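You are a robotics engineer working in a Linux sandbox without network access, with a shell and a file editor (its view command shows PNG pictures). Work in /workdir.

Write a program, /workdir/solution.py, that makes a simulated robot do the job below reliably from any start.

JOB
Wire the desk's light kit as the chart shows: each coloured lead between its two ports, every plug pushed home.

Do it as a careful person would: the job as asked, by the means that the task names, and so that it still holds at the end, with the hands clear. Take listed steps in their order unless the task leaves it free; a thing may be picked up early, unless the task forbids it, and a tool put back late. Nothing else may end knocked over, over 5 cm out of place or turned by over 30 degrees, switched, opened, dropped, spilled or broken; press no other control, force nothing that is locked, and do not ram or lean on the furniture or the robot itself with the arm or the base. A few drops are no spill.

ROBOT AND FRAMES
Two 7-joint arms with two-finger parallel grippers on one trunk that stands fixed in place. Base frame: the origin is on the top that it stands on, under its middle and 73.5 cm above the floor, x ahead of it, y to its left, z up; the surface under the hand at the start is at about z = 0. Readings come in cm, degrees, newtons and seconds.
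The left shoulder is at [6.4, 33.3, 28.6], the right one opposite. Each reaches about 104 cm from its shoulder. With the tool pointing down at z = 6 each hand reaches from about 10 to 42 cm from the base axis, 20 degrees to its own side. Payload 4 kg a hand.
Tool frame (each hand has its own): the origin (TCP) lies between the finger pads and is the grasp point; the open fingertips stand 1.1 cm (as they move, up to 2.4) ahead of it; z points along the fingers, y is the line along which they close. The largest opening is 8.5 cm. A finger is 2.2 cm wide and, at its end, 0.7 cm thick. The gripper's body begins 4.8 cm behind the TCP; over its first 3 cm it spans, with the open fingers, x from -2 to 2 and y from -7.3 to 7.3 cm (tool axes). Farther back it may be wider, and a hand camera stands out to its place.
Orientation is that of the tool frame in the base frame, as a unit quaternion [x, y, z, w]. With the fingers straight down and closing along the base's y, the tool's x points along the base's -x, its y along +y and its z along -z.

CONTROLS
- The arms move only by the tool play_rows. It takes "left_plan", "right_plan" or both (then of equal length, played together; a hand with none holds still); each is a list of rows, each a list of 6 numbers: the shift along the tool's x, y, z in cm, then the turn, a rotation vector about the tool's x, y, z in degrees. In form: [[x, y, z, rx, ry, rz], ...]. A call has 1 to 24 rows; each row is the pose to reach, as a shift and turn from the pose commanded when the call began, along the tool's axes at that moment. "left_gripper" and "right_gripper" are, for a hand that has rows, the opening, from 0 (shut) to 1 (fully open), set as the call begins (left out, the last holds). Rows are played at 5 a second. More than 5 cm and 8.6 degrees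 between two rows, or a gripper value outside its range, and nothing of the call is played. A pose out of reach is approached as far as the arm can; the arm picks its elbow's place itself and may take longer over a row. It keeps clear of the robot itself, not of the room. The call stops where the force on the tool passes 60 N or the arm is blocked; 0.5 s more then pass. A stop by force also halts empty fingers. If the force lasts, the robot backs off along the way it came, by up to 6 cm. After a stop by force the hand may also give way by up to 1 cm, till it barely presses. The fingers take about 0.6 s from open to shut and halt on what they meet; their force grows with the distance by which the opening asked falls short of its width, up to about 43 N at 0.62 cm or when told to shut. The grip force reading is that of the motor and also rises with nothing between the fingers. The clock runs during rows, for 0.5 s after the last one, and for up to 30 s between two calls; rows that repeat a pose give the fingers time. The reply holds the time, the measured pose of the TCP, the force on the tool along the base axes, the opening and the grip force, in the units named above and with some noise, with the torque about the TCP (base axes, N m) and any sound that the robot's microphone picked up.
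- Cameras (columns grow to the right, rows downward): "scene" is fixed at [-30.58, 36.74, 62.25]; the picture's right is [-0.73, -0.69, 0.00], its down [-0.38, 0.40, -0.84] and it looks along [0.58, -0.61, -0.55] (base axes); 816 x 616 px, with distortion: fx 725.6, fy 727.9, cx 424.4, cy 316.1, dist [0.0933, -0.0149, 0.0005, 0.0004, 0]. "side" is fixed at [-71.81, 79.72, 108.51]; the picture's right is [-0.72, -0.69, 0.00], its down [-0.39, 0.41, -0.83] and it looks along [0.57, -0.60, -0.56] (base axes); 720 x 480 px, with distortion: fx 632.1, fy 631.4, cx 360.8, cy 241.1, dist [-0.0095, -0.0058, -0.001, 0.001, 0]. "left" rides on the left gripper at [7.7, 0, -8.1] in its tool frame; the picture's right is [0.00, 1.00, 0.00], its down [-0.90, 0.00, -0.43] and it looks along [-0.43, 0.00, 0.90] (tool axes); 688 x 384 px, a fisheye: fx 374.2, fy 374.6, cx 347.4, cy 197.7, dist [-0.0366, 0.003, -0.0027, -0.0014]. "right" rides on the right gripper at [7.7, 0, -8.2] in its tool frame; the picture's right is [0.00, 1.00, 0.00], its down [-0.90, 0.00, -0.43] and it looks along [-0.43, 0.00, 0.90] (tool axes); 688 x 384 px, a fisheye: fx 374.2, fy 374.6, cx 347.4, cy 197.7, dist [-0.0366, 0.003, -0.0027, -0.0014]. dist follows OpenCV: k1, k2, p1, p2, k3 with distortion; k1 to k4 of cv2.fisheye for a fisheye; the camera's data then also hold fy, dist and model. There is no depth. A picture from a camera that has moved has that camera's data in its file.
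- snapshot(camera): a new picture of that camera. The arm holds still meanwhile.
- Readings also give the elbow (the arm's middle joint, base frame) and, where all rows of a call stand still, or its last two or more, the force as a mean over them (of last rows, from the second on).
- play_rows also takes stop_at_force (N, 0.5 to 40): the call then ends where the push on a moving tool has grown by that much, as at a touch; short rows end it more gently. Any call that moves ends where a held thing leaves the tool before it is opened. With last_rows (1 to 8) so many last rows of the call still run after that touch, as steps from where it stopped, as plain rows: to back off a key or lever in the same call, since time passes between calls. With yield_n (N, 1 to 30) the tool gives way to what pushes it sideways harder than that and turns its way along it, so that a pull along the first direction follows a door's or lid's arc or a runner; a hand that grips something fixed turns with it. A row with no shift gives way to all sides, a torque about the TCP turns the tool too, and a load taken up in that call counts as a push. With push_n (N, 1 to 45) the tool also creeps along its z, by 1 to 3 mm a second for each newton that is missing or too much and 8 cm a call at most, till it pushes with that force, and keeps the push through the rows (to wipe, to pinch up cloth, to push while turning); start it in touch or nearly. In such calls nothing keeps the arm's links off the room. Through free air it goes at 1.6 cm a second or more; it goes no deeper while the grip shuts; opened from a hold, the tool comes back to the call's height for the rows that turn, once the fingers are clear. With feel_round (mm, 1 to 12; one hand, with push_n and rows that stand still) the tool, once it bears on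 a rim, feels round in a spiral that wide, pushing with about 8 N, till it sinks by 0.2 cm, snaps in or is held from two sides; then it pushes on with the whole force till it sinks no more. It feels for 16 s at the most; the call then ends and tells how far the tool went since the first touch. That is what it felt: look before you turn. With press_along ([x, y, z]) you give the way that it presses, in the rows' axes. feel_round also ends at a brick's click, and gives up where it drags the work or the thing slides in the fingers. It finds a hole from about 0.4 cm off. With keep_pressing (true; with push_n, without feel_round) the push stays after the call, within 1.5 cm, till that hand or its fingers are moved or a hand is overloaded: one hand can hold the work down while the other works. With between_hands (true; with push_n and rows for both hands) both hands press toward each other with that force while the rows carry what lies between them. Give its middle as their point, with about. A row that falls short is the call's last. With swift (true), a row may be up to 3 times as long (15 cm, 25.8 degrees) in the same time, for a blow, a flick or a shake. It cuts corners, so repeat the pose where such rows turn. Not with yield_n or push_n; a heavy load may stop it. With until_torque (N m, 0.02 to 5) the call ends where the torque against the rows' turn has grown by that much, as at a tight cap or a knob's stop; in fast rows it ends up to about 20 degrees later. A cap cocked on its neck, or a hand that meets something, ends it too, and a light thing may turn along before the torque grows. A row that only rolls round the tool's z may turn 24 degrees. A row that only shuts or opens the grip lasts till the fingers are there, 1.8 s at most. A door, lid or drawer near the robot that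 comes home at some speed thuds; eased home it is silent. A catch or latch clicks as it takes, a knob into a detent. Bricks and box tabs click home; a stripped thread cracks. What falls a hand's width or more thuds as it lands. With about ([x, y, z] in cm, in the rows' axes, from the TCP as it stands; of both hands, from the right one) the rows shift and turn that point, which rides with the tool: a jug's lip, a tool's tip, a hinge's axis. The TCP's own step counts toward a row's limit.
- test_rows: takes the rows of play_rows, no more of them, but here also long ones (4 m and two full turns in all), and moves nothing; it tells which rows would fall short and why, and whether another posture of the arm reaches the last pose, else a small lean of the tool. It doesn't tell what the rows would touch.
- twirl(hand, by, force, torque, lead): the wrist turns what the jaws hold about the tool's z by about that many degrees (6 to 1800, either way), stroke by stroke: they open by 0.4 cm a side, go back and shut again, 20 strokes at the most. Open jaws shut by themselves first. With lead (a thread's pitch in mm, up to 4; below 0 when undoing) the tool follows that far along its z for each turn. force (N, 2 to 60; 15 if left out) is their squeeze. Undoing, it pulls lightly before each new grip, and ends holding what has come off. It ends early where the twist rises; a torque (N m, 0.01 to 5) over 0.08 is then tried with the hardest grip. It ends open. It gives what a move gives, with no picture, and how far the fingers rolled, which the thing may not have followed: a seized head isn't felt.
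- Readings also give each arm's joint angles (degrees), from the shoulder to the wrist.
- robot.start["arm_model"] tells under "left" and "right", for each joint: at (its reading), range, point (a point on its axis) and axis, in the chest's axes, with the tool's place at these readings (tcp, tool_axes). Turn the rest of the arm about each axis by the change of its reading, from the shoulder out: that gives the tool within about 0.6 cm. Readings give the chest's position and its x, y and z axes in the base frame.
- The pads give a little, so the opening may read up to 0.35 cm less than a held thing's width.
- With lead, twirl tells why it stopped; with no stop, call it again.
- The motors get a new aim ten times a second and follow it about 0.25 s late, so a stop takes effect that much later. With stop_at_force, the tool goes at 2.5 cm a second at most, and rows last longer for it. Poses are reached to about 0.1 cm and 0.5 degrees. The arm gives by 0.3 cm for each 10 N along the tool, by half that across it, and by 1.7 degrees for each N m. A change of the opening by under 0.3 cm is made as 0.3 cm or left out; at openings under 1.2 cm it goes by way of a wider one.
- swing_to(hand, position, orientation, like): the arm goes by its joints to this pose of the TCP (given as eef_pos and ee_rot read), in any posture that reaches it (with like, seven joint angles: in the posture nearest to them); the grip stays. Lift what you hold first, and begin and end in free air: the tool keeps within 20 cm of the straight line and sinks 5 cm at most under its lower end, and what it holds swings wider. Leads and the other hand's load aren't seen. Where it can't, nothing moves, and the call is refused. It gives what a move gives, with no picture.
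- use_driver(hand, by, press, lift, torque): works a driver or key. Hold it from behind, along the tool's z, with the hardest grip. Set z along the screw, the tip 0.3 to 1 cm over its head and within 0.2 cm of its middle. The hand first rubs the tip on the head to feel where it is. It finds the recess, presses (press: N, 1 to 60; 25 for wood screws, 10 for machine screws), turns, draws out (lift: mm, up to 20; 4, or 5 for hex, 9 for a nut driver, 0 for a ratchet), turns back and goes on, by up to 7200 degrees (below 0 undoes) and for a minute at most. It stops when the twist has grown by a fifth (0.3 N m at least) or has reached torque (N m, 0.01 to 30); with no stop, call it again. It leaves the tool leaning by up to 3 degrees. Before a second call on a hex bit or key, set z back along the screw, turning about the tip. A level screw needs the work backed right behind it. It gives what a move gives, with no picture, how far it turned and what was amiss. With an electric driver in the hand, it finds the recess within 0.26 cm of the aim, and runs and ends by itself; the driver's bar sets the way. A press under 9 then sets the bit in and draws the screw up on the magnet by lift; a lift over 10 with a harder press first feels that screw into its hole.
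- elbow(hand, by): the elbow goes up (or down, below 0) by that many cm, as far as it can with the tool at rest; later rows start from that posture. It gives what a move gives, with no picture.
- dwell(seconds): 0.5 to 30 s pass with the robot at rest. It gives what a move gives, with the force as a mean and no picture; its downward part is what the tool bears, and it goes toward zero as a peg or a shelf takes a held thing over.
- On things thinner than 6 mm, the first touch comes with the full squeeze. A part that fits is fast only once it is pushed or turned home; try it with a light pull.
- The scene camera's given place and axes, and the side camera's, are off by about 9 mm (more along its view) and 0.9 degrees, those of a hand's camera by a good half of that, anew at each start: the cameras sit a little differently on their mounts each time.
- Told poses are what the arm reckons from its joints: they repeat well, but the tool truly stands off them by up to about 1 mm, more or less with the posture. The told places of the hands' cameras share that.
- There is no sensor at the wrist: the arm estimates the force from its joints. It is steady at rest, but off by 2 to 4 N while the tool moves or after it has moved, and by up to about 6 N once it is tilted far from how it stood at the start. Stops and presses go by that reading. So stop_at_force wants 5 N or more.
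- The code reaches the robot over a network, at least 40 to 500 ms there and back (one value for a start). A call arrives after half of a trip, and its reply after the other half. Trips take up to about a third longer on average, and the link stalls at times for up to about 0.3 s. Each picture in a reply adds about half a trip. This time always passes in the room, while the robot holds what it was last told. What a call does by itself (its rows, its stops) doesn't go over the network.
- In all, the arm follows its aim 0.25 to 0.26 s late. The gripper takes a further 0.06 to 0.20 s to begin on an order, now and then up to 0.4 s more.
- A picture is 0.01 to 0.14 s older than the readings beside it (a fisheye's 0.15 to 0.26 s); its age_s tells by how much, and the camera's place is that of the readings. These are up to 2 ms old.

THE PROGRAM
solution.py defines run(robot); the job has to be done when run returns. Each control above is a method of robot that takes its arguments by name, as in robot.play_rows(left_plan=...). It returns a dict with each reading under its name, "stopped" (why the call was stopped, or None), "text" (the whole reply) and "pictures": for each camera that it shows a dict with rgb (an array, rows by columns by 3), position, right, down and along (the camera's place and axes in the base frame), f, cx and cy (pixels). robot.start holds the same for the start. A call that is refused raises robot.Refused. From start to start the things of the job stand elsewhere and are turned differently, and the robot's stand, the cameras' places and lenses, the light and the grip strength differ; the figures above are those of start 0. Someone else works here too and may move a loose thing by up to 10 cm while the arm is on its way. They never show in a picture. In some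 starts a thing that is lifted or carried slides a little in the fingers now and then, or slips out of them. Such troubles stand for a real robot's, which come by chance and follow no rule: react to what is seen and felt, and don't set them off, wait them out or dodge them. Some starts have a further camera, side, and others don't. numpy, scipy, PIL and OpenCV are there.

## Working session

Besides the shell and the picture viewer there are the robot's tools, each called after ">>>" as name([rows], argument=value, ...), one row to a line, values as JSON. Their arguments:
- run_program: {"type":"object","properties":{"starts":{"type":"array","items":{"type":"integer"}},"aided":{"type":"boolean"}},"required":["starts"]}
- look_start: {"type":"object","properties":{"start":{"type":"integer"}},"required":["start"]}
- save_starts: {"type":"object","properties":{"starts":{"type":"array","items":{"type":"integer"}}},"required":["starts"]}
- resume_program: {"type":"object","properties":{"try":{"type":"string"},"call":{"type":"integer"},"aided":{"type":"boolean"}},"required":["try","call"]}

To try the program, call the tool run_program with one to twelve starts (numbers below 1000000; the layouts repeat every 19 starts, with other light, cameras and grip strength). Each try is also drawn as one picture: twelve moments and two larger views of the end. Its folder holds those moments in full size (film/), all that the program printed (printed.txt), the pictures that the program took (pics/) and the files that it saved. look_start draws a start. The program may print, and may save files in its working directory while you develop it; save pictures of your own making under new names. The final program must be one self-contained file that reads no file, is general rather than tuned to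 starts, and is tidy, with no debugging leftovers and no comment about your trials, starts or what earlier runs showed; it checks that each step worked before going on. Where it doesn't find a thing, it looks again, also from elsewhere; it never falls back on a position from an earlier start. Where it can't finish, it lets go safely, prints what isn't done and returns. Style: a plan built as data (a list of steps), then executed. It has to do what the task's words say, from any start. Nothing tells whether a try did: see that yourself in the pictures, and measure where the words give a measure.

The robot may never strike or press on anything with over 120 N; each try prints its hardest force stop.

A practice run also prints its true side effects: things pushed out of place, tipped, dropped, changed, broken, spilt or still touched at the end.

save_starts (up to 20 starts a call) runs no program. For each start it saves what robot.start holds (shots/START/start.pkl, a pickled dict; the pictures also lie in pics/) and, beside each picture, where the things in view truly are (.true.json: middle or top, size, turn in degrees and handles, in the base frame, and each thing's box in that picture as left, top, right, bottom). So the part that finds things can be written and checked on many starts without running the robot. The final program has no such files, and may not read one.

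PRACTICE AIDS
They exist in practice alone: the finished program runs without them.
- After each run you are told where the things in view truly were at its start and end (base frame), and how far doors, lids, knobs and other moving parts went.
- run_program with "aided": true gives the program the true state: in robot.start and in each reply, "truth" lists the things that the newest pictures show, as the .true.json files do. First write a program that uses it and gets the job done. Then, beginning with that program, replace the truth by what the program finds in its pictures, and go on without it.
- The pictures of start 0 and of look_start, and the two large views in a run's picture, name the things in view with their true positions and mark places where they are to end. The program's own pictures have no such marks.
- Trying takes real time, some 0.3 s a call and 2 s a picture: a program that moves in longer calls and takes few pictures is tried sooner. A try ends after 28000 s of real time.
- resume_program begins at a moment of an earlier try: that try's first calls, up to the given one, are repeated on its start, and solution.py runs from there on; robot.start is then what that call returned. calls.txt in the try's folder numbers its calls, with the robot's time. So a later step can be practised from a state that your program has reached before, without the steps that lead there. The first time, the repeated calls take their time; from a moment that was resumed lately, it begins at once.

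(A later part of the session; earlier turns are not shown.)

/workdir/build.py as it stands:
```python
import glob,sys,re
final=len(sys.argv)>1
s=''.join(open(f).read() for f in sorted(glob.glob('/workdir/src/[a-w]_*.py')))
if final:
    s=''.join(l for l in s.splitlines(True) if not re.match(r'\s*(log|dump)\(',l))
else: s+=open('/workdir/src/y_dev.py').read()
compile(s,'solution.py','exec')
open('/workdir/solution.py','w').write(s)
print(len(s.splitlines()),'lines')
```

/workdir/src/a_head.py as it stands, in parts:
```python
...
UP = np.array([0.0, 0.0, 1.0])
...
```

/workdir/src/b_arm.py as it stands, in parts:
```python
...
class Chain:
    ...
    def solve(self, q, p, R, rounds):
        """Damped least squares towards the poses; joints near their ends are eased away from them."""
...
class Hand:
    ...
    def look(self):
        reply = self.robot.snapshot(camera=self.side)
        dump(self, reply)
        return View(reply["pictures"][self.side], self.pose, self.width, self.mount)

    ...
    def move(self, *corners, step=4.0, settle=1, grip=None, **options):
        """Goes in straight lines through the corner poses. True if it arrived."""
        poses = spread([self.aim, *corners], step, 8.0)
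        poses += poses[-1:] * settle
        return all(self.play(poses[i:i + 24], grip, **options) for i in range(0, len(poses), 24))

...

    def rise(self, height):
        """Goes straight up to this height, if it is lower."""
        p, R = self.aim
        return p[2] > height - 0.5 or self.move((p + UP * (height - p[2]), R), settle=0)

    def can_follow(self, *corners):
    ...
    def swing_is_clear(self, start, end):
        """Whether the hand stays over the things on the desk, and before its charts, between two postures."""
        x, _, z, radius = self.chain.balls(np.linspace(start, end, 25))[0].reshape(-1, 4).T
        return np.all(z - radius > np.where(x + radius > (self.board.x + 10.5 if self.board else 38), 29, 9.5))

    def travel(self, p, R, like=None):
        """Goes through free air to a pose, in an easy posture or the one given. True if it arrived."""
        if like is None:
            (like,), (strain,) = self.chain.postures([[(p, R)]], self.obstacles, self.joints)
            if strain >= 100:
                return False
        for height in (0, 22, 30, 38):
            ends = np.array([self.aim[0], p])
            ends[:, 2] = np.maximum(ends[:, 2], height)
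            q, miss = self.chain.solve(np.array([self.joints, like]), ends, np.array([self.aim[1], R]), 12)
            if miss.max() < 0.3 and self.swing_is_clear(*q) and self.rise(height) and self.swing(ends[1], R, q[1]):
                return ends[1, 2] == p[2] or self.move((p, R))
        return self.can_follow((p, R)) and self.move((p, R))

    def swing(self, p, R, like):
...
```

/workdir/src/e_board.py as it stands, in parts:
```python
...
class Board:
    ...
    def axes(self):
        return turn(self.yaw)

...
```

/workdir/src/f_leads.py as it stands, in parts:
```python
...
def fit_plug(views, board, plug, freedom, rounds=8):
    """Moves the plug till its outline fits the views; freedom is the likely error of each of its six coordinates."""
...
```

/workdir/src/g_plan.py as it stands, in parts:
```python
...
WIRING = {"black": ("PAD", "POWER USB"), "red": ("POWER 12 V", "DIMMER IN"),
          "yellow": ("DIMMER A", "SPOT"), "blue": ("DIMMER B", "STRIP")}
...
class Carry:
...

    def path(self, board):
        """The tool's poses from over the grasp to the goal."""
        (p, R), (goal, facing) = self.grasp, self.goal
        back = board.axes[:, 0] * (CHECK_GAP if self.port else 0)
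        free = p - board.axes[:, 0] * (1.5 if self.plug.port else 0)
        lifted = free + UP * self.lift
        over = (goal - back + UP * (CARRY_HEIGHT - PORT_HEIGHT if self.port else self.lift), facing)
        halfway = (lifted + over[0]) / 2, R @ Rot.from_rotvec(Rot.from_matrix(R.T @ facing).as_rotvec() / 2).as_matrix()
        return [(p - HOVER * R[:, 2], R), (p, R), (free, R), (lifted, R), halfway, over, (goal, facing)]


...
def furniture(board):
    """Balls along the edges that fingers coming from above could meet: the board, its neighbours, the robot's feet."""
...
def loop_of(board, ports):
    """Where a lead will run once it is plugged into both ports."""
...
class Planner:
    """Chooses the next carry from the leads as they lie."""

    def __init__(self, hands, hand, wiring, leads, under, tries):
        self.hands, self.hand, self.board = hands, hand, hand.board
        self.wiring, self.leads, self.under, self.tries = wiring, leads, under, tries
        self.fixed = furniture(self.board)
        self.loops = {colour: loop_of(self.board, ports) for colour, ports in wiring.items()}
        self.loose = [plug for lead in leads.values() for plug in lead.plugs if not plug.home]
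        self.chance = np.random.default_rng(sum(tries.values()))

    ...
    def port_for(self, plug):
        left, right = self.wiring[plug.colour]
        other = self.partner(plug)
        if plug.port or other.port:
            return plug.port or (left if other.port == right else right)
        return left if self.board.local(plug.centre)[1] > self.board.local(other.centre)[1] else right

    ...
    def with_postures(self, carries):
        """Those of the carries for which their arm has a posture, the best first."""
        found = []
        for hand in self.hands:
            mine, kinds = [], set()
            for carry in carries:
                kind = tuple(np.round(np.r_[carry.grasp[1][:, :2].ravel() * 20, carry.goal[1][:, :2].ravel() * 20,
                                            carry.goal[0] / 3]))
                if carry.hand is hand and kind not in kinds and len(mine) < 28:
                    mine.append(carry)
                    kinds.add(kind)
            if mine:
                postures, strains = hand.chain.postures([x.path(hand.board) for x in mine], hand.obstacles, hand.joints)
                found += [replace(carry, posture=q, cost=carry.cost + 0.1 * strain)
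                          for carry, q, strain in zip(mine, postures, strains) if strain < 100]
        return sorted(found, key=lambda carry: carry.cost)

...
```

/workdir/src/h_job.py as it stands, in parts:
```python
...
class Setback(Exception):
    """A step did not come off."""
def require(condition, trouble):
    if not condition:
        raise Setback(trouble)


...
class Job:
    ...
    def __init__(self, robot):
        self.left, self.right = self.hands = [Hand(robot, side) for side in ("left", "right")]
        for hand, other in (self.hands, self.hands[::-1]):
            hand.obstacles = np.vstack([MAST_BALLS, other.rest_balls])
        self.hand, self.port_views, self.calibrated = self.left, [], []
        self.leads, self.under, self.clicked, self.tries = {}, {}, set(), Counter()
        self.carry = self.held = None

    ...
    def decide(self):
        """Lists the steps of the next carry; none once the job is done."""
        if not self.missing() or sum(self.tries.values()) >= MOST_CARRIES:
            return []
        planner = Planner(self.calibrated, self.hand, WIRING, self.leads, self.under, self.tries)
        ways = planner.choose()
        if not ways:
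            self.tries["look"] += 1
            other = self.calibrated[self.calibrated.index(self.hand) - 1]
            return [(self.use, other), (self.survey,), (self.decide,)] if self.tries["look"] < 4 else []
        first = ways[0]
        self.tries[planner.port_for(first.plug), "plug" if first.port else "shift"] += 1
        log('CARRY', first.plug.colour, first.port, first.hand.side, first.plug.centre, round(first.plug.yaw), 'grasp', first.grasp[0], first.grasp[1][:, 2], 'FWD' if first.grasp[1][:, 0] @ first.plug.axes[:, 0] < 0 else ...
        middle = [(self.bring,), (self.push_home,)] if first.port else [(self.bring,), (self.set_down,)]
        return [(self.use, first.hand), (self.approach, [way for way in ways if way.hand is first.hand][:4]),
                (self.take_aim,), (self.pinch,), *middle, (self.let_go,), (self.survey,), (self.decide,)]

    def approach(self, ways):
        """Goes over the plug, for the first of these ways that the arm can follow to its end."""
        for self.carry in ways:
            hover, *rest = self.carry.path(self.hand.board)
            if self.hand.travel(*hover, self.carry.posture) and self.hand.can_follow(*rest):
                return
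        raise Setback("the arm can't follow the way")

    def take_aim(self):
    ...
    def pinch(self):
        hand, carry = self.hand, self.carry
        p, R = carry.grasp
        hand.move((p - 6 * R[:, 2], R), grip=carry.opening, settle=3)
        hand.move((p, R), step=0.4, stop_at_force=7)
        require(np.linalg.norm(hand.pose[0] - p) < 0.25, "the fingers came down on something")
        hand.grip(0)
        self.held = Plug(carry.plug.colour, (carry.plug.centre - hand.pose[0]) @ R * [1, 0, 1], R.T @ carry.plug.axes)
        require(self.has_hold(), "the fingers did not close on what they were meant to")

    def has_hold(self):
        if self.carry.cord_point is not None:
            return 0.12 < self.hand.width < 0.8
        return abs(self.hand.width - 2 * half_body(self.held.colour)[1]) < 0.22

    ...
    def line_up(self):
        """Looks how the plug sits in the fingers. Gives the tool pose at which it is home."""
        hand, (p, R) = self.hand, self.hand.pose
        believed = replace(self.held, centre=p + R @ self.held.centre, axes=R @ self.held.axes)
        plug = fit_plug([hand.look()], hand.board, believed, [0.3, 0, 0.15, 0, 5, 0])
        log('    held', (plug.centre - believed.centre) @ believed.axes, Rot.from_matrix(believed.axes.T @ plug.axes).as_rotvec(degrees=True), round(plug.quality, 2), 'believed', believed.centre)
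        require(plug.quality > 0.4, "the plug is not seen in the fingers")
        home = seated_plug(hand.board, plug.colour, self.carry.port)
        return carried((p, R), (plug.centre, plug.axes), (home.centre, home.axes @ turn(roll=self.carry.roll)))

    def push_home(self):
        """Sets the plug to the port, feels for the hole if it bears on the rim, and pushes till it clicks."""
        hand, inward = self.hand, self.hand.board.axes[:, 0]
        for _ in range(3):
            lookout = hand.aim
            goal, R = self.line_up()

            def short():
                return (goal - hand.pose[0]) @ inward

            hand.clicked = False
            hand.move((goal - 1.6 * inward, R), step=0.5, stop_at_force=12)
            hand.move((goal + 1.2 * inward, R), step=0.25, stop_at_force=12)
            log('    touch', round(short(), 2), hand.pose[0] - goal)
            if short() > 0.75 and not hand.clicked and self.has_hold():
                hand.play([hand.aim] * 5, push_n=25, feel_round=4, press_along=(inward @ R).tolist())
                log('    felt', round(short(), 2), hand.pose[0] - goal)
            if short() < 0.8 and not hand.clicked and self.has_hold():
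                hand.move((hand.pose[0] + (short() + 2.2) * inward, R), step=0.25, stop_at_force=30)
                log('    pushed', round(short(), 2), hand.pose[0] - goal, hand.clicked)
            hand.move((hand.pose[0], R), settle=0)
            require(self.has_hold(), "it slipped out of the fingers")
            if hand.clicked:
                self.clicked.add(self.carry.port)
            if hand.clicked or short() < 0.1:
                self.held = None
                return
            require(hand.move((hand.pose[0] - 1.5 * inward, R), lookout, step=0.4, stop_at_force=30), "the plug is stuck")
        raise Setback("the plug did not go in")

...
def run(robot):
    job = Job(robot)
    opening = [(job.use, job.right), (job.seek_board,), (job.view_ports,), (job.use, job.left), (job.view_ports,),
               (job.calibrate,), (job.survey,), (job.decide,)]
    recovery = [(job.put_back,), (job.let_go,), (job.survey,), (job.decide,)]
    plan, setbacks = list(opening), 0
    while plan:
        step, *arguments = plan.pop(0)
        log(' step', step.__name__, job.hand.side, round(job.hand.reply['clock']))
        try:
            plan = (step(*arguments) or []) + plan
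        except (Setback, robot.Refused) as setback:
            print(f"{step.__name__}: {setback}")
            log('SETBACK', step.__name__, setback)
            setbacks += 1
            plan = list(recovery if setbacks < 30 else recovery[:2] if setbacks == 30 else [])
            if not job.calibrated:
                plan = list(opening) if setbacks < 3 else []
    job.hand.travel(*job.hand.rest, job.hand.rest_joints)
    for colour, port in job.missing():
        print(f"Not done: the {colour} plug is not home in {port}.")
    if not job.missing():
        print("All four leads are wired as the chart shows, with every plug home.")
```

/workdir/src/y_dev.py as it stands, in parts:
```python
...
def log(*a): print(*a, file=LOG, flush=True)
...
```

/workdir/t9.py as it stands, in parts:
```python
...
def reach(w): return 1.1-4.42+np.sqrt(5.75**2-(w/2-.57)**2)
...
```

```bash
cd /workdir && cat src/f_leads.py; cat sm.py lg.sh dev.py t14.py mv.py
```

```text
# ---------------------------------------------------------------- plugs and cords

CORD_LENGTH = 21
SEATED = 1.48  # from a port's face to the middle of a plug that is home
TIP = 2.4  # from a plug's middle to the end of its metal tip, and to the end of its boot


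def half_body(colour):
    return np.array([1.3, 0.85, 0.6] if colour == "black" else [1.4, 0.7, 0.7])


@cache
def plug_parts(colour):
    """Corner points of a plug's body, boot and metal tip, and of the room in which its cord may leave."""
    def ring(x, radius):
        return [[x, radius * np.cos(a), radius * np.sin(a)] for a in np.arange(12) * np.pi / 6]

    if colour == "black":
        low, high, tip = [-1.33, -0.8, -0.6], [1.28, 0.8, 0.6], corners([1.2, -0.6, -0.22], [2.27, 0.6, 0.22])
    else:
        low, high, tip = [-1.37, -0.7, -0.68], [1.46, 0.7, 0.68], np.array(ring(1.46, 0.27) + ring(TIP, 0.27))
    core = corners(np.add(low, 0.28), np.subtract(high, 0.28))
    rounding = unit(np.indices((3, 3, 3)).reshape(3, -1).T - 1)
    return ((core[:, None] + 0.28 * rounding).reshape(-1, 3), np.array(ring(-1.35, 0.46) + ring(-TIP, 0.27)),
            tip, np.array(ring(-2.3, 0.5) + ring(-4.0, 1.2)))


@dataclass(eq=False)
class Plug:
    """A plug's middle and axes (x towards its tip), the port that it sits in, if any, and whether it is home there."""
    colour: str
    centre: np.ndarray
    axes: np.ndarray
    port: str = None
    quality: float = 1.0
    home: bool = False

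    @property
    def yaw(self):
        return np.degrees(np.arctan2(self.axes[1, 0], self.axes[0, 0]))

    def world(self, points):
        return self.centre + np.asarray(points, float) @ self.axes.T

    def moved(self, change):
        """The plug shifted along and turned about (degrees) its own axes."""
        return replace(self, centre=self.world(change[:3]),
                       axes=self.axes @ Rot.from_rotvec(change[3:], degrees=True).as_matrix())


@dataclass
class Lead:
    """A lead's two plugs (none if it was not found) and its cord, as points from the first one's boot on."""
    colour: str
    plugs: list = field(default_factory=list)
    cord: np.ndarray = field(default_factory=lambda: np.zeros((0, 3)))


def evidence(view, board, shade, points):
    """How much the points look like the shade, and how much that counts: not where other things cover them."""
    seen = view.at(view.shades[shade], points)
    weight = view.at(view.open_sight, points) * np.clip(1 - view.at(view.shades["coloured"], points) + seen, 0, 1)
    eye, ray = board.local(view.p), (points - view.p) @ board.axes
    for height, edge in ((0, -0.7), (1.8, -0.7), (6.1, -0.1)):
        crossing = eye + ray * (height - eye[2]) / np.minimum(ray[..., 2:], -1e-3)
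        weight *= (crossing[..., 0] < edge) | (abs(crossing[..., 1] - 3) > 30)
    return seen, weight


class Patch:
    """A view's surroundings of a plug, on a plane that is square to the line of sight."""
    CELL, CELLS, FINER = 0.06, 132, 3

    def __init__(self, view, board, plug):
        self.eye, self.range = view.p, np.linalg.norm(plug.centre - view.p)
        along = unit(plug.centre - view.p)
        right = unit(np.cross(view.R[:, 1], along))
        self.axes = np.array([right, np.cross(along, right), along]).T
        ticks = (np.arange(self.CELLS) - (self.CELLS - 1) / 2) * self.CELL
        points = grid(plug.centre, self.axes[:, 1], ticks, right, ticks)
        self.seen, self.weight = evidence(view, board, plug.colour, points)
        self.dark = view.at(view.shades["dark"], points)

    def draw(self, plug, parts):
        size = self.CELLS * self.FINER
        image = np.zeros((size, size), np.float32)
        for part in parts:
            q = (plug.world(plug_parts(plug.colour)[part]) - self.eye) @ self.axes
            fill(image, q[:, :2] / q[:, 2:] * self.range * self.FINER / self.CELL + (size - 1) / 2, 1.0)
        image = cv2.resize(image, (self.CELLS,) * 2, interpolation=cv2.INTER_AREA)
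        return cv2.GaussianBlur(image, (0, 0), 0.7 + self.range / 60)

    def outline(self, plug):
        """Where the plug's colour should show: a USB tip looks black too, a pin hides what is behind it."""
        if plug.colour == "black":
            return self.draw(plug, (0, 1, 2))
        pin_shows = (self.eye - plug.centre) @ plug.axes[:, 0] > 1.5
        return self.draw(plug, (0, 1)) * (1 - self.draw(plug, (2,)) if pin_shows else 1)

    def focus(self, plug):
        """The weights, narrowed to the plug and a rim round it."""
        return self.weight * cv2.dilate(self.outline(plug), np.ones((19, 19))) * (1 - self.draw(plug, (3,)))


def fit_plug(views, board, plug, freedom, rounds=8):
    """Moves the plug till its outline fits the views; freedom is the likely error of each of its six coordinates."""
    patches = [patch for patch in (Patch(view, board, plug) for view in views) if patch.focus(plug).sum() > 200]
    if not patches:
        return replace(plug, quality=0.0)
    free, change = np.flatnonzero(freedom), np.zeros(6)
    steps, stiffness = np.diag([0.06, 0.06, 0.08, 3, 3, 3])[free], np.diag(4.0 / np.array(freedom)[free] ** 2)
    for _ in range(rounds):
        normal, pull = stiffness.copy(), -stiffness @ change[free]
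        for patch in patches:
            weight = patch.focus(plug.moved(change)).ravel() * min(1.0, (20 / patch.range) ** 2)
            miss = (patch.seen - patch.outline(plug.moved(change))).ravel()
            slopes = np.array([(patch.outline(plug.moved(change + step)) - patch.outline(plug.moved(change - step))).ravel()
                               for step in steps]) / (2 * steps.sum(1))[:, None]
            normal += slopes * weight @ slopes.T
            pull += slopes * weight @ miss
        step = np.linalg.solve(normal, pull)
        change[free] += 1.5 * step
        if np.all(abs(step) < 0.15 * steps.sum(1)):
            break
    plug = plug.moved(change)
    wrong = area = dark = body = shown = 0.0
    for patch in patches:
        weight, outline = patch.focus(plug), patch.outline(plug)
        wrong, area = wrong + (weight * (patch.seen - outline) ** 2).sum(), area + (weight * outline).sum()
        weight = weight * patch.draw(plug, (0,))
        dark, body = dark + (weight * patch.dark).sum(), body + weight.sum()
        shown = max(shown, (patch.weight * outline).sum() / (outline.sum() + 1))
    quality = (1 - wrong / (area + 1)) * min(1.0, 0.4 + shown)
    return replace(plug, quality=quality * (min(1.0, 4 * dark / (body + 1)) if plug.colour == "black" else 1))


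@cache
def plug_template(colour, yaw, cell):
    """Weights that add up what a plug covers, seen from above, and take off a rim round it."""
    ticks = np.arange(-round(3.3 / cell), round(3.3 / cell) + 1) * cell
    x, y, _ = (grid(np.zeros(3), [1, 0, 0], ticks, [0, 1, 0], ticks) @ turn(yaw)).transpose(2, 0, 1)
    outside = np.minimum(np.maximum(abs(x) - 1.3, abs(y) - half_body(colour)[1]), np.maximum(abs(x + 1.8) - 0.6, abs(y) - 0.33))
    if colour == "black":
        outside = np.minimum(outside, np.maximum(abs(x - 1.8) - 0.6, abs(y) - 0.6))
    inside, rim = outside < -0.03, (outside > 0.35) & (outside < 0.8) & (x > -TIP)
    return (inside / inside.sum() - rim / rim.sum()).astype(np.float32) / 2


def spot_plugs(views, board, colour, low, high, count):
    """Likely places of loose plugs between two corners of the table, the likeliest first."""
    cell, yaws = 0.15, range(-180, 180, 15)
    points = grid(0.8 * UP, [1, 0, 0], np.arange(low[0], high[0], cell), [0, 1, 0], np.arange(low[1], high[1], cell))
    seen, weight = np.array([evidence(view, board, colour, points) for view in views]).transpose(1, 0, 2, 3)
    weight *= np.array([(np.linalg.norm(points - view.p, axis=2) / 40) ** -3 for view in views]) * 10
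    signed = ((2 * seen - 1) * weight).sum(0) / (weight.sum(0) + 0.2)
    scores = np.array([cv2.filter2D(signed, -1, plug_template(colour, yaw, cell)) for yaw in yaws])
    found = []
    while len(found) < count and scores.max() > 0.45:
        k, i, j = np.unravel_index(np.argmax(scores), scores.shape)
        found.append(Plug(colour, points[i, j] * [1, 1, 0] + UP * half_body(colour)[2], turn(yaws[k]), quality=scores[k, i, j]))
        blank = np.arange(k - 7, k + 8) % len(yaws) if colour == "black" else slice(None)
        scores[blank, max(i - 13, 0):i + 14, max(j - 13, 0):j + 14] = 0
    return found


def trace_cord(views, board, plug, far_plug=None):
    """Follows the cord from the plug's boot in steps of 1 cm. Gives its points and how plainly it was seen."""
    shade = "dark" if plug.colour == "black" else plug.colour
    bends, rises = [a.ravel() for a in np.meshgrid(np.radians(np.arange(-24, 25, 8)), [-0.4, -0.2, 0, 0.2, 0.4])]
    paths, heading = plug.world([[[-TIP, 0, 0]]]), np.radians([plug.yaw + 180])
    gain = plain = np.zeros(1)
    for left in range(CORD_LENGTH - 1, -1, -1):
        parent = np.repeat(np.arange(len(paths)), len(bends))
        bend, rise = np.tile(bends, len(paths)), np.tile(rises, len(paths))
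        heading, start = heading[parent] + bend, paths[parent, -1]
        end = start + np.c_[np.cos(heading), np.sin(heading), rise]
        end[:, 2] = np.maximum(end[:, 2], 0.22)
        probes = np.stack([(start + end) / 2, end], 1)
        seen, weight = np.array([evidence(view, board, shade, probes) for view in views]).transpose(1, 0, 2, 3)
        look = (((seen * weight).sum(0) + 0.1) / (weight.sum(0) + 0.2)).mean(1)
        plain = plain[parent] + look
        gain = gain[parent] + look - 1.2 * bend ** 2 - 0.3 * abs(rise) * (end[:, 2] > 0.22) - 0.02 * end[:, 2]
        rank = gain.copy()
        if far_plug is not None:
            rank -= 1.5 * np.maximum(0, np.linalg.norm(end - far_plug.world([-TIP, 0, 0]), axis=1) - left - 0.7)
        order = np.argsort(-rank)
        _, first = np.unique(np.round(np.c_[end * 4, heading * 5][order]) @ [1e9, 1e6, 1e3, 1], return_index=True)
        keep = order[np.sort(first)[:150]]
        paths = np.concatenate([paths[parent[keep]], end[keep, None]], 1)
        heading, gain, plain = heading[keep], gain[keep], plain[keep]
    return paths[0], plain[0] / CORD_LENGTH


def cord_offset(view, board, colour, point, across):
    """How far the cord lies to the side of a point. None if it is not close by."""
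    offsets = np.arange(-1.2, 1.21, 0.05)
    points = grid(point, across, offsets, unit(np.cross(across, UP)), np.linspace(-0.8, 0.8, 9))
    seen, weight = evidence(view, board, "dark" if colour == "black" else colour, points)
    profile = ndimage.gaussian_filter1d((seen * weight).sum(1) / (weight.sum(1) + 1), 3)
    k = np.argmax(profile - 0.15 * abs(offsets))
    return offsets[k] if profile[k] > 0.35 and abs(offsets[k]) < 0.9 else None


def seated_plug(board, colour, port):
    return Plug(colour, board.port(port) - SEATED * board.axes[:, 0], board.axes, port)


def find_lead(views, board, colour, seated):
    """Looks for the lead's loose plugs and its cord; seated lists its plugs that sit in their ports."""
    rated = []
    if len(seated) < 2:
        for guess in spot_plugs(views, board, colour, (-1, board.y - 48), (board.x + 3, board.y + 50), 8):
            if all(np.linalg.norm((guess.centre - plug.centre)[:2]) > 1.5 for plug in seated):
                plug = fit_plug(views, board, guess, [1, 1, 0, 0, 0, 20], 5)
                plain = trace_cord(views, board, plug)[1] if plug.quality > 0.72 else 0
                log('   cand', colour, plug.centre, round(plug.yaw), np.array([guess.quality, plug.quality, plain]))
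                if plain > 0.5:
                    rated.append((plug.quality + plain / 2, plug))
    plugs = seated + [plug for rating, plug in sorted(rated, key=lambda pair: -pair[0]) if rating > 1.17]
    if not plugs:
        return Lead(colour)
    for second in plugs[1:]:
        if 1.3 < np.linalg.norm(second.centre - plugs[0].centre) < CORD_LENGTH + 2 * TIP + 2:
            cord, plain = trace_cord(views, board, plugs[0], second)
            if second.port or (plain > 0.55 and np.linalg.norm(cord[-1] - second.world([-TIP, 0, 0])) < 3):
                return Lead(colour, [plugs[0], second], cord)
    cord = trace_cord(views, board, plugs[0])[0]
    heading = unit((cord[-1] - cord[-3]) * [1, 1, 0])
    centre = (cord[-1] + (TIP + 0.5) * heading) * [1, 1, 0] + UP * half_body(colour)[2]
    guess = Plug(colour, centre, turn(np.degrees(np.arctan2(heading[1], heading[0]))))
    return Lead(colour, [plugs[0], fit_plug(views, board, guess, [0.7, 0.4, 0, 0, 0, 10])], cord)


def lies_under(views, lead, other):
    """Whether the other lead covers this one's cord somewhere."""
    mine, theirs = (resample(np.vstack([x.plugs[0].centre, x.cord, x.plugs[1].centre]), 0.15) for x in (lead, other))
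    apart = np.linalg.norm(mine[:, None, :2] - theirs[None, :, :2], axis=2)
    i, j = np.unravel_index(np.argmin(apart), apart.shape)
    if apart[i, j] > 0.25 or abs(mine[i, 2] - theirs[j, 2]) > 1:
        return apart[i, j] <= 0.25 and mine[i, 2] < theirs[j, 2]

    def gap(colour, line, k):
        shade = "dark" if colour == "black" else colour
        return sum((1 - view.at(view.shades[shade], line[None, max(k - 6, 0):k + 7])).mean() for view in views)

    return gap(lead.colour, mine, i) > gap(other.colour, theirs, j)


def resample(line, step):
    """Points at even steps along a line of points."""
    length = np.r_[0, np.cumsum(np.linalg.norm(np.diff(line, axis=0), axis=1))]
    at = np.linspace(0, length[-1], int(length[-1] / step) + 2)
    return np.stack([np.interp(at, length, column) for column in line.T], 1)
import sys,re,glob
for d in sorted(glob.glob(f'/workdir/runs/{sys.argv[1]}*')):
    L=open(d+'/log.txt').read().splitlines();print('==',d.split('/')[-1]);cur=''
    for l in L:
        t=l.strip()
        if t.startswith('adjust'): print('  ',re.sub(r'np.int64|array|[() ]+',' ',t[t.index('] 0.')+1:]).replace('  ',' '))
        elif t.startswith('CARRY'):
            if cur: print(cur)
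            m=re.match(r'CARRY (\w+) (.*?) (left|right) (\[.*?\]) (\S+) grasp (\[.*?\]) (\[.*?\]) (\w+) goal (\[.*?\]) (None|\[.*?\]) (\S+) (\S+) (\S+)',t).groups()
            f=lambda s:','.join('%.0f'%float(x) for x in s.strip('[]').split()[:2])
            z=abs(float(m[6].strip('[]').split()[2]))
            cur=f" {m[0][:3]} {m[1] if m[1]!='None' else 'SHIFT'+('' if m[9]=='None' else ' cord '+f(m[9]))+'>'+f(m[8])} {m[2][0]} {f(m[3])},{m[4]} {m[7][0]}{'' if z>.999 else '~'} o{m[11]}"+(f' r{m[12]}' if float(m[12]) else '')
        elif t.startswith('aim ['):
            v=[float(x) for x in re.findall(r'-?\d+\.?\d*',t)]
            if max(abs(v[0]),abs(v[1]))>.3 or v[4]<.88 or abs(v[3])>3: cur+=f' |aim {v[0]},{v[1]},{v[3]} q{v[4]}'
        elif t.startswith('aim cord'): cur+=' |c'+t[8:14]
        elif t.startswith('held'):
            v=[float(x) for x in re.findall(r'-?\d+\.?\d*',t)]
            if abs(v[0])>.2 or abs(v[2])>.12 or abs(v[4])>2.5 or v[6]<.85: cur+=f' |held x{v[0]} z{v[2]} p{v[4]} q{v[6]}'
        elif t.startswith(('touch','felt','pushed')):
            v=[float(x) for x in re.findall(r'-?\d+\.?\d*',t)];cur+=f' |{t[0]}{v[0]}'+(f'({v[2]},{v[3]})' if t[0]!='t' and max(abs(v[2]),abs(v[3]))>.14 else '')+(' NOCLICK' if 'False' in t else '')
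        elif t.startswith(('SETBACK','Traceback')): cur+=' !!'+t[8:]
    print(cur)
#!/bin/bash
# lg.sh run  : short log
grep -v "cand\|   port\|rank\|swing\|  play\| step \|SHOT" runs/$1/log.txt | cut -c1-${2:-200}
import pickle,sys,os,glob,time
def log(*a): print(*a)
def dump(*a,**k): pass
for f in sorted(glob.glob('/workdir/src/[a-w]_*.py')): exec(compile(open(f).read(),f,'exec'))
np.set_printoptions(suppress=True,precision=2,linewidth=220)
def shots(run):
    d=f'/workdir/runs/{run}/'
    if os.path.exists(d+'shots.pkl'): return pickle.load(open(d+'shots.pkl','rb'))
    S=[];f=open(d+'shots.stream','rb')
    while True:
        try: s=pickle.load(f)
        except Exception: return S
        s['pic']['rgb']=cv2.imdecode(s['pic']['rgb'],1);S.append(s)
def mk(s,m=None): return View(s['pic'],s['pose'],s['width'],s.get('mount',np.zeros(6)) if m is None else m)
def u8(a): return np.clip(a,0,255).astype(np.uint8)
def tile(ims,cols,name='v/a.png'):
    ims=[u8(i) if i.ndim==3 else np.dstack([u8(i)]*3) for i in ims]
    h=max(i.shape[0] for i in ims);w=max(i.shape[1] for i in ims)
    ims=[np.pad(i,((0,h-i.shape[0]+2),(0,w-i.shape[1]+2),(0,0))) for i in ims]
    while len(ims)%cols: ims.append(ims[0]*0)
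    cv2.imwrite('/workdir/'+name,np.vstack([np.hstack(ims[k:k+cols]) for k in range(0,len(ims),cols)])[:,:,::-1])
def things(t): return t['things'] if isinstance(t,dict) else (t or [])
def overlay(v,leads,sc=1):
    im=cv2.resize(u8(v.rgb),None,fx=sc,fy=sc,interpolation=cv2.INTER_CUBIC)
    def P(p): return (v.pixels(p)+.5)*sc-.5
    for L in leads:
        for p in L.plugs:
            for part in plug_parts(p.colour)[:3]:
                cv2.polylines(im,[cv2.convexHull(np.round(P(p.world(part))*16).astype(np.int32))],True,(255,0,255),1,cv2.LINE_AA,4)
        for q in (P(L.cord) if len(L.cord) else []): cv2.circle(im,tuple(np.round(q*16).astype(int).tolist()),24,(255,255,255),-1,cv2.LINE_AA,4)
    return im
from dev import *
ims=[]
for run in sys.argv[1:]:
  for i,s in enumerate(shots(run)):
    if s['tag']=='line_up':
        p,R=s['pose'];T=[t for t in things(s['truth']) if 'plug' in t['name']]
        t=min(T,key=lambda t:np.linalg.norm(np.array(t['centre'])-p))
        c=t['name'].split()[0];ctr=np.array(t['centre']);ctr[1]=p[1];ctr[2]=6.3
        pl=Plug(c,ctr,turn(0));v=mk(s);B=Board(*s['board'])
        f=fit_plug([v],B,pl,[.3,0,.15,0,5,0]);print(run,i,c,t['tilt'],f.centre-pl.centre,Rot.from_matrix(f.axes).as_rotvec(degrees=True),round(f.quality,2))
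        if len(ims)<16 and (i%2 or c!='black'):
          o=overlay(v,[Lead(c,[pl])],4);cx,cy=(v.pixels(ctr)*4).astype(int)
          ims+=[o[cy-220:cy+220,cx-150:cx+150],cv2.resize(v.shades[c]*255,None,fx=4,fy=4)[cy-220:cy+220,cx-150:cx+150]]
tile(ims,6)
from dev import *
# moves of leads that were not being carried, between successive pictures
for d in sorted(glob.glob(f'/workdir/runs/{sys.argv[1]}*')):
    run=d.split('/')[-1];S=shots(run);last=None;out=[]
    for i,s in enumerate(S):
        T={}
        for t in things(s['truth']):
            if 'lead' in t['name']: T[t['name']]=np.array(t['centre'])
        if last and s['tag'] in('take_aim','view_ports') or (last and s['tag']=='survey' and S[i-1]['tag']=='survey'):
            for k in T:
                if k in last and np.linalg.norm(T[k]-last[k])>.5: out.append((i,s['tag'],k,T[k]-last[k]))
        last=T
    print(run,len(S),out)
```

View /workdir/start0/pics/000_scene.png

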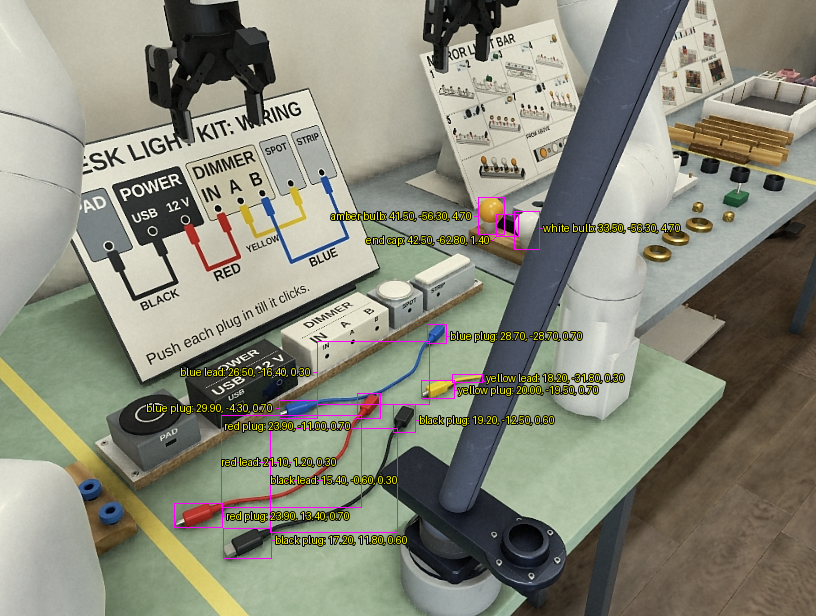

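```bash
cd /workdir && cp -r src old/src_009 && python - <<'EOF'
import re
def sub(f,a,b):
    s=open(f).read(); assert s.count(a)==1,(f,a,s.count(a)); open(f,'w').write(s.replace(a,b))
# travel
sub('src/b_arm.py','''    def rise(self, height):
        """Goes straight up to this height, if it is lower."""
        p, R = self.aim
        return p[2] > height - 0.5 or self.move((p + UP * (height - p[2]), R), settle=0)
''','''    def raised(self, p, height):
        """A point that is lower than the height, lifted to it and drawn in so that it stays in reach."""
        out = (p - self.base) * [1, 1, 0]
        return p if p[2] > height - 0.5 else self.base + out * min(1, 58 / np.linalg.norm(out)) + UP * height

    def glide(self, p):
        return np.allclose(p, self.aim[0]) or self.move((p, self.aim[1]))
''')
sub('src/b_arm.py','''            ends = np.array([self.aim[0], p])
            ends[:, 2] = np.maximum(ends[:, 2], height)
            q, miss = self.chain.solve(np.array([self.joints, like]), ends, np.array([self.aim[1], R]), 12)
            if miss.max() < 0.3 and self.swing_is_clear(*q) and self.rise(height) and self.swing(ends[1], R, q[1]):
                return ends[1, 2] == p[2] or self.move((p, R))
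''','''            ends = np.array([self.raised(self.aim[0], height), self.raised(p, height)])
            q, miss = self.chain.solve(np.array([self.joints, like]), ends, np.array([self.aim[1], R]), 12)
            if miss.max() < 0.3 and self.swing_is_clear(*q) and self.glide(ends[0]) and self.swing(ends[1], R, q[1]):
                return self.glide(p)
''')
# barred ways
sub('src/g_plan.py','''    def path(self, board):''','''    def resembles(self, other):
        return self.hand is other.hand and all(np.allclose(a[0], b[0], atol=1.5) and np.allclose(a[1], b[1], atol=0.1)
                                               for a, b in ((self.grasp, other.grasp), (self.goal, other.goal)))

    def path(self, board):''')
sub('src/g_plan.py','''    def __init__(self, hands, hand, wiring, leads, under, tries):
        self.hands, self.hand, self.board = hands, hand, hand.board
        self.wiring, self.leads, self.under, self.tries = wiring, leads, under, tries
        self.fixed = furniture(self.board)
        self.loops = {colour: loop_of(self.board, ports) for colour, ports in wiring.items()}
''','''    def __init__(self, hands, hand, leads, under, tries, barred):
        self.hands, self.hand, self.board = hands, hand, hand.board
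        self.leads, self.under, self.tries, self.barred = leads, under, tries, barred
        self.fixed = furniture(self.board)
        self.loops = {colour: loop_of(self.board, ports) for colour, ports in WIRING.items()}
''')
s=open('src/g_plan.py').read().replace('self.wiring[','WIRING[');open('src/g_plan.py','w').write(s)
sub('src/g_plan.py','''                if carry.hand is hand and kind not in kinds and len(mine) < 28:''','''                if carry.hand is hand and kind not in kinds and len(mine) < 28 and not any(map(carry.resembles, self.barred)):''')
sub('src/h_job.py','''Planner(self.calibrated, self.hand, WIRING, self.leads, self.under, self.tries)''','''Planner(self.calibrated, self.hand, self.leads, self.under, self.tries, self.barred)''')
sub('src/h_job.py','''        self.hand, self.port_views, self.calibrated = self.left, [], []
''','''        self.hand, self.port_views, self.calibrated, self.barred = self.right, [], [], []
''')
sub('src/h_job.py','''                return
        raise Setback("the arm can't follow the way")''','''                return
            self.barred.append(self.carry)
        raise Setback("the arm can't follow the way")''')
sub('src/h_job.py','''        hand.move((p, R), step=0.4, stop_at_force=7)
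        require(np.linalg.norm(hand.pose[0] - p) < 0.25, "the fingers came down on something")''','''        arrived = hand.move((p, R), step=0.4, stop_at_force=7)
        require(np.linalg.norm(hand.pose[0] - p) < (0.4 if arrived else 0.25), "the fingers came down on something")''')
sub('src/h_job.py','''    opening = [(job.use, job.right), (job.seek_board,), (job.view_ports,), (job.use, job.left), (job.view_ports,),
               (job.calibrate,), (job.survey,), (job.decide,)]''','''    opening = [(job.use, job.left), (job.seek_board,), (job.view_ports,), (job.use, job.right), (job.view_ports,),
               (job.calibrate,), (job.use, job.left), (job.survey,), (job.decide,)]''')
sub('src/h_job.py','''            if short() < 0.8 and not hand.clicked and self.has_hold():
                hand.move((hand.pose[0] + (short() + 2.2) * inward, R), step=0.25, stop_at_force=30)
                log('    pushed', round(short(), 2), hand.pose[0] - goal, hand.clicked)
''','''            for force in (22, 34):
                if short() < 0.8 and not hand.clicked and self.has_hold():
                    hand.move((hand.pose[0] + (max(short(), 0) + 1.4) * inward, R), step=0.1, stop_at_force=force)
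                    log('    pushed', round(short(), 2), hand.pose[0] - goal, hand.clicked)
''')
sub('src/h_job.py','''        plug = fit_plug([hand.look()], hand.board, believed, [0.3, 0, 0.15, 0, 5, 0])
''','''        views = [hand.look()]
        plug = fit_plug(views, hand.board, believed, [0.3, 0, 0.15, 0, 5, 0])
        if plug.axes[:, 0] @ believed.axes[:, 0] > np.cos(np.radians(4)):
            plug = fit_plug(views, hand.board, believed, [0.3, 0, 0.15, 0, 0, 0])
''')
EOF
python build.py; grep -n "Planner(" t*.py; ls runs | tail -30; python sm.py 009 | head -80
```

```text
1351 lines
t12.py:16:    w=Planner(H,H[0],WIRING,leads,under,Counter()).choose()
t16.py:21:    w=Planner(J.hands,J.hand,WIRING,J.leads,J.under,Counter()).choose();print(time.time()-t,J.under)
005_start6
006_start1
006_start10
006_start11
006_start13
006_start16
006_start17
006_start2
006_start3
006_start4
006_start5
006_start8
006_start9
007_start0
007_start19
007_start38
007_start57
008_start0
008_start1
008_start12
009_start0
009_start1
009_start12
009_start2
009_start3
009_start4
009_start5
009_start6
009_start7
009_start8
== 009_start0
    0.2417336780091769  [ 0.07, 0.06, -0.52, 0.1 , 0.03, 0.01] ,  [ 32.45, -15.87, 0.08]  [-0.16, 0.09, -1.17, -0.34, -0.88, -0.27] ,  [ 32.49, -15.96, 0.08] 0.035778259401090924
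 yel DIMMER A l 20,-19,78 R o2.8 |t0.43 |p-0.03
 bla POWER USB l 19,-12,-68 R o3.1 |t0.41 |p-0.04
 red DIMMER IN l 24,-11,-73 R o2.3 |t0.41 |p-0.07
 red SHIFT>15,0 l 21,5,80 R o2.2
 bla SHIFT cord 11,1>12,9 l 7,3,152 F~ o1.7 |c 1.110
 bla PAD r 9,12,136 R o3.1 |aim 0.49,-0.5,2.1 q0.98 |t0.46 |p-0.06
 blu SHIFT cord 25,-20>22,-29 l 30,-4,70 F o1.7 |c 1.110
 red POWER 12 V l 14,1,102 R o2.8 |t0.36 |p-0.11
 yel SPOT l 19,-32,-90 R~ o2.8 |t0.43 |p-0.06
 blu DIMMER B l 21,-15,69 R~ o2.0 |t0.5 |p-0.01
 blu STRIP l 30,-33,-29 R~ o2.8 |t0.44 |p-0.07
== 009_start1
    0.1603472101560744  [ 0.35, -0.04, -0.12, 0.03, 0.2 , -0.13] ,  [ 32.45, -11.01, -0.1 ]  [-0.33, 0.12, -0.72, -0.3 , -0.38, 0.3 ] ,  [ 32.45, -11.02, -0.1 ] 0.03613521180202557
 bla POWER USB l 18,-19,-64 R o3.1 |t0.48 |p-0.06
 red POWER 12 V r 19,16,68 R o2.8 |t0.45 |p-0.03
 bla PAD r 9,4,141 R~ o3.1 |held x-0.07 z0.08 p-2.82 q0.95 |t0.76 |f-0.07(0.01,0.53) |p-0.2(0.03,0.25)
 red DIMMER IN r 14,-3,-109 R o2.8 |t0.49 |p-0.06
 blu SHIFT cord 25,-24>22,-20 l 28,-14,78 R o1.7 |c -0.09
 blu SHIFT cord 23,-18>19,-16 l 29,-11,50 R o1.7 |c 0.150
 blu DIMMER B l 23,-8,69 R o2.8 |t0.45 |p-0.04
 yel SHIFT cord 26,-20>18,-14 l 30,-30,-72 R~ o1.7 |c 1.110
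 yel SPOT l 19,-25,-92 R~ o2.8 |t0.47 |p-0.09
 blu STRIP l 11,-23,-123 R~ o2.8 |t0.44 |p-0.15
 yel SHIFT cord 25,-10>22,-11 l 27,-7,49 R o1.7 |c -0.04
 yel DIMMER A l 24,-8,55 R o2.8 |t0.39 |p-0.08
== 009_start12
    0.24096791209867233  [-0.1 , -0.27, 0.25, -0.54, 0.02, 0.11] ,  [ 32.45, -30.98, -0.1 ]  [ 0.54, -0.22, 0.69, 0.06, 0.07, 0.53] ,  [ 32.41, -30.97, -0.1 ] 0.04342008163706355
 blu STRIP r 25,-58,-84 R o2.3 |t0.36 |p-0.21
 blu SHIFT cord 26,-37>22,-38 l 29,-35,37 R~ o1.7 |c -0.09 !!pinch the fingers came down on something
 red POWER 12 V l 23,1,63 R o2.8 |t0.44 |p-0.07
 yel SPOT r 21,-57,-71 R~ o2.8 |t0.33 |p-0.18
 bla SHIFT>23,-24 l 28,-25,-72 R~ o2.5
 bla POWER USB l 23,-24,-82 R o3.1 |held x-0.08 z-0.01 p-0.87 q0.84 |t0.49 |p-0.11
 bla PAD l 27,-0,39 R~ o3.1 |t0.44 |p-0.03
 red DIMMER IN l 12,-18,-129 R~ o2.8 |t0.4 |p-0.1
 blu SHIFT cord 26,-36>22,-37 l 29,-34,36 R o1.7 |c 0.200
 blu DIMMER B l 24,-34,58 R o2.8 r-10 |t0.63 |p-0.08
 yel DIMMER A l 18,-29,82 R o2.8 |t0.72 |p-0.1
== 009_start2
    0.21763305695037585  [-0.13, 0.8 , -1.07, -0.12, 0.06, 0.1 ] ,  [ 32.52, -10.9 , 0.14]  [-0.08, 0.44, -0. , -0.58, -0.01, 0.41] ,  [ 32.46, -10.93, 0.14] 0.0386293432465367
 blu DIMMER B l 24,-12,78 R o2.8 |t0.44 |p-0.12
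 blu STRIP l 24,-32,-70 R~ o2.8 |t0.44 |p-0.12
 yel DIMMER A l 18,-9,62 R o2.8 |t0.46 |p-0.18
 bla SHIFT cord 26,9>22,5 l 29,18,76 R~ o1.7 |c 1.110
 bla PAD l 26,14,71 R~ o3.1 |t0.49 |p-0.3
 bla POWER USB l 24,-0,-63 R o3.1 |t0.48 |p-0.47
 red DIMMER IN l 21,-16,-50 R~ o2.3 |t0.43 |p-0.55
 red POWER 12 V l 12,6,122 R o2.8 |t0.42 |p-0.41
 yel SPOT l 15,-26,-109 R~ o2.8 |t0.45 |p-0.15
== 009_start3
    0.20924487461308156  [ 0.15, 0.09, 0.64, 0.11, 0.11, -0.42] ,  [ 32.44, -10.95, -0.04]  [0.26, 0.23, 1.02, 0.17, 0.2 , 0. ] ,  [ 32.5 , -11. , -0.04] 0.022575560925124926
 red DIMMER IN l 23,-3,-67 R o2.8 |t0.43 |p-0.18
 red POWER 12 V l 18,10,93 R~ o2.3 |t0.43 |p-0.64
 bla POWER USB l 17,-17,-65 R o3.1 |t0.58 |p-0.24
 blu SHIFT cord 26,-32>23,-31 l 28,-37,-79 R~ o1.7 |c -0.14
 blu STRIP l 23,-37,-94 R~ o2.8 |t0.4 |p-0.12
 blu DIMMER B l 28,-14,41 R~ o2.8 |t0.46 |p-0.11
 yel SPOT l 14,-20,-94 R~ o2.8 |t0.42 |p-0.16
 yel SHIFT cord 22,-9>16,-13 l 21,-1,107 F o1.7 |c -0.19
 yel DIMMER A l 13,-6,121 F~ o2.8 |held x0.01 z-0.0 p-0.38 q0.58 |t0.4 |p-0.2
 bla SHIFT cord 12,-1>17,-5 l 8,-2,-163 F~ o1.7 |c 0.050
 bla PAD l 11,-8,-135 R o3.1 |t0.56 |p-0.08
== 009_start4
    0.2304924846406307  [-0.38, -0.62, 1.19, -0.14, -0.12, 0.22] ,  [ 32.5 , -10.97, 0.08]  [ 0.21, 0.03, 0.25, 0.3 , -0.11, 0.07] ,  [ 32.54, -11.02, 0.08] 0.051837106629674806
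 bla PAD l 24,4,43 R o3.1 |t0.46 |p-0.08
 blu STRIP l 20,-38,-90 R~ o2.8 |t0.68 |p-0.06
 blu DIMMER B l 26,-14,40 R o2.8 |t0.41 |p-0.03
 yel DIMMER A l 20,-4,72 R o2.8 |t0.57 |p-0.04
 yel SPOT l 19,-28,-91 R~ o2.8 |t0.57 |p-0.03
 bla SHIFT cord 17,8>17,8 l 14,-0,-98 F o1.7 |c 0.200
 red DIMMER IN l 7,-17,-104 R~ o2.8 |t0.42 |p-0.1
 bla POWER USB l 13,3,-116 R o3.1 |t0.45 |p-0.08
 red POWER 12 V l 17,7,88 R o2.8 |t0.41 |p-0.06
== 009_start5
    0.2145595226642724  [ 0.21, 0.04, 0.15, -0.5 , 0.37, 0.07] ,  [ 32.47, -11.01, 0.03]  [ 0.73, -0.22, -0.28, -0.21, 0.05, 0.24] ,  [ 32.48, -11.08, 0.03] 0.028661143909653644
 yel SPOT l 29,-29,-46 R~ o2.8 |t0.43 |p-0.03
 blu DIMMER B l 27,-13,52 R~ o2.8 |t0.41 |p-0.03
 yel DIMMER A l 19,-7,84 R o2.8 |t0.53 |p0.05
```

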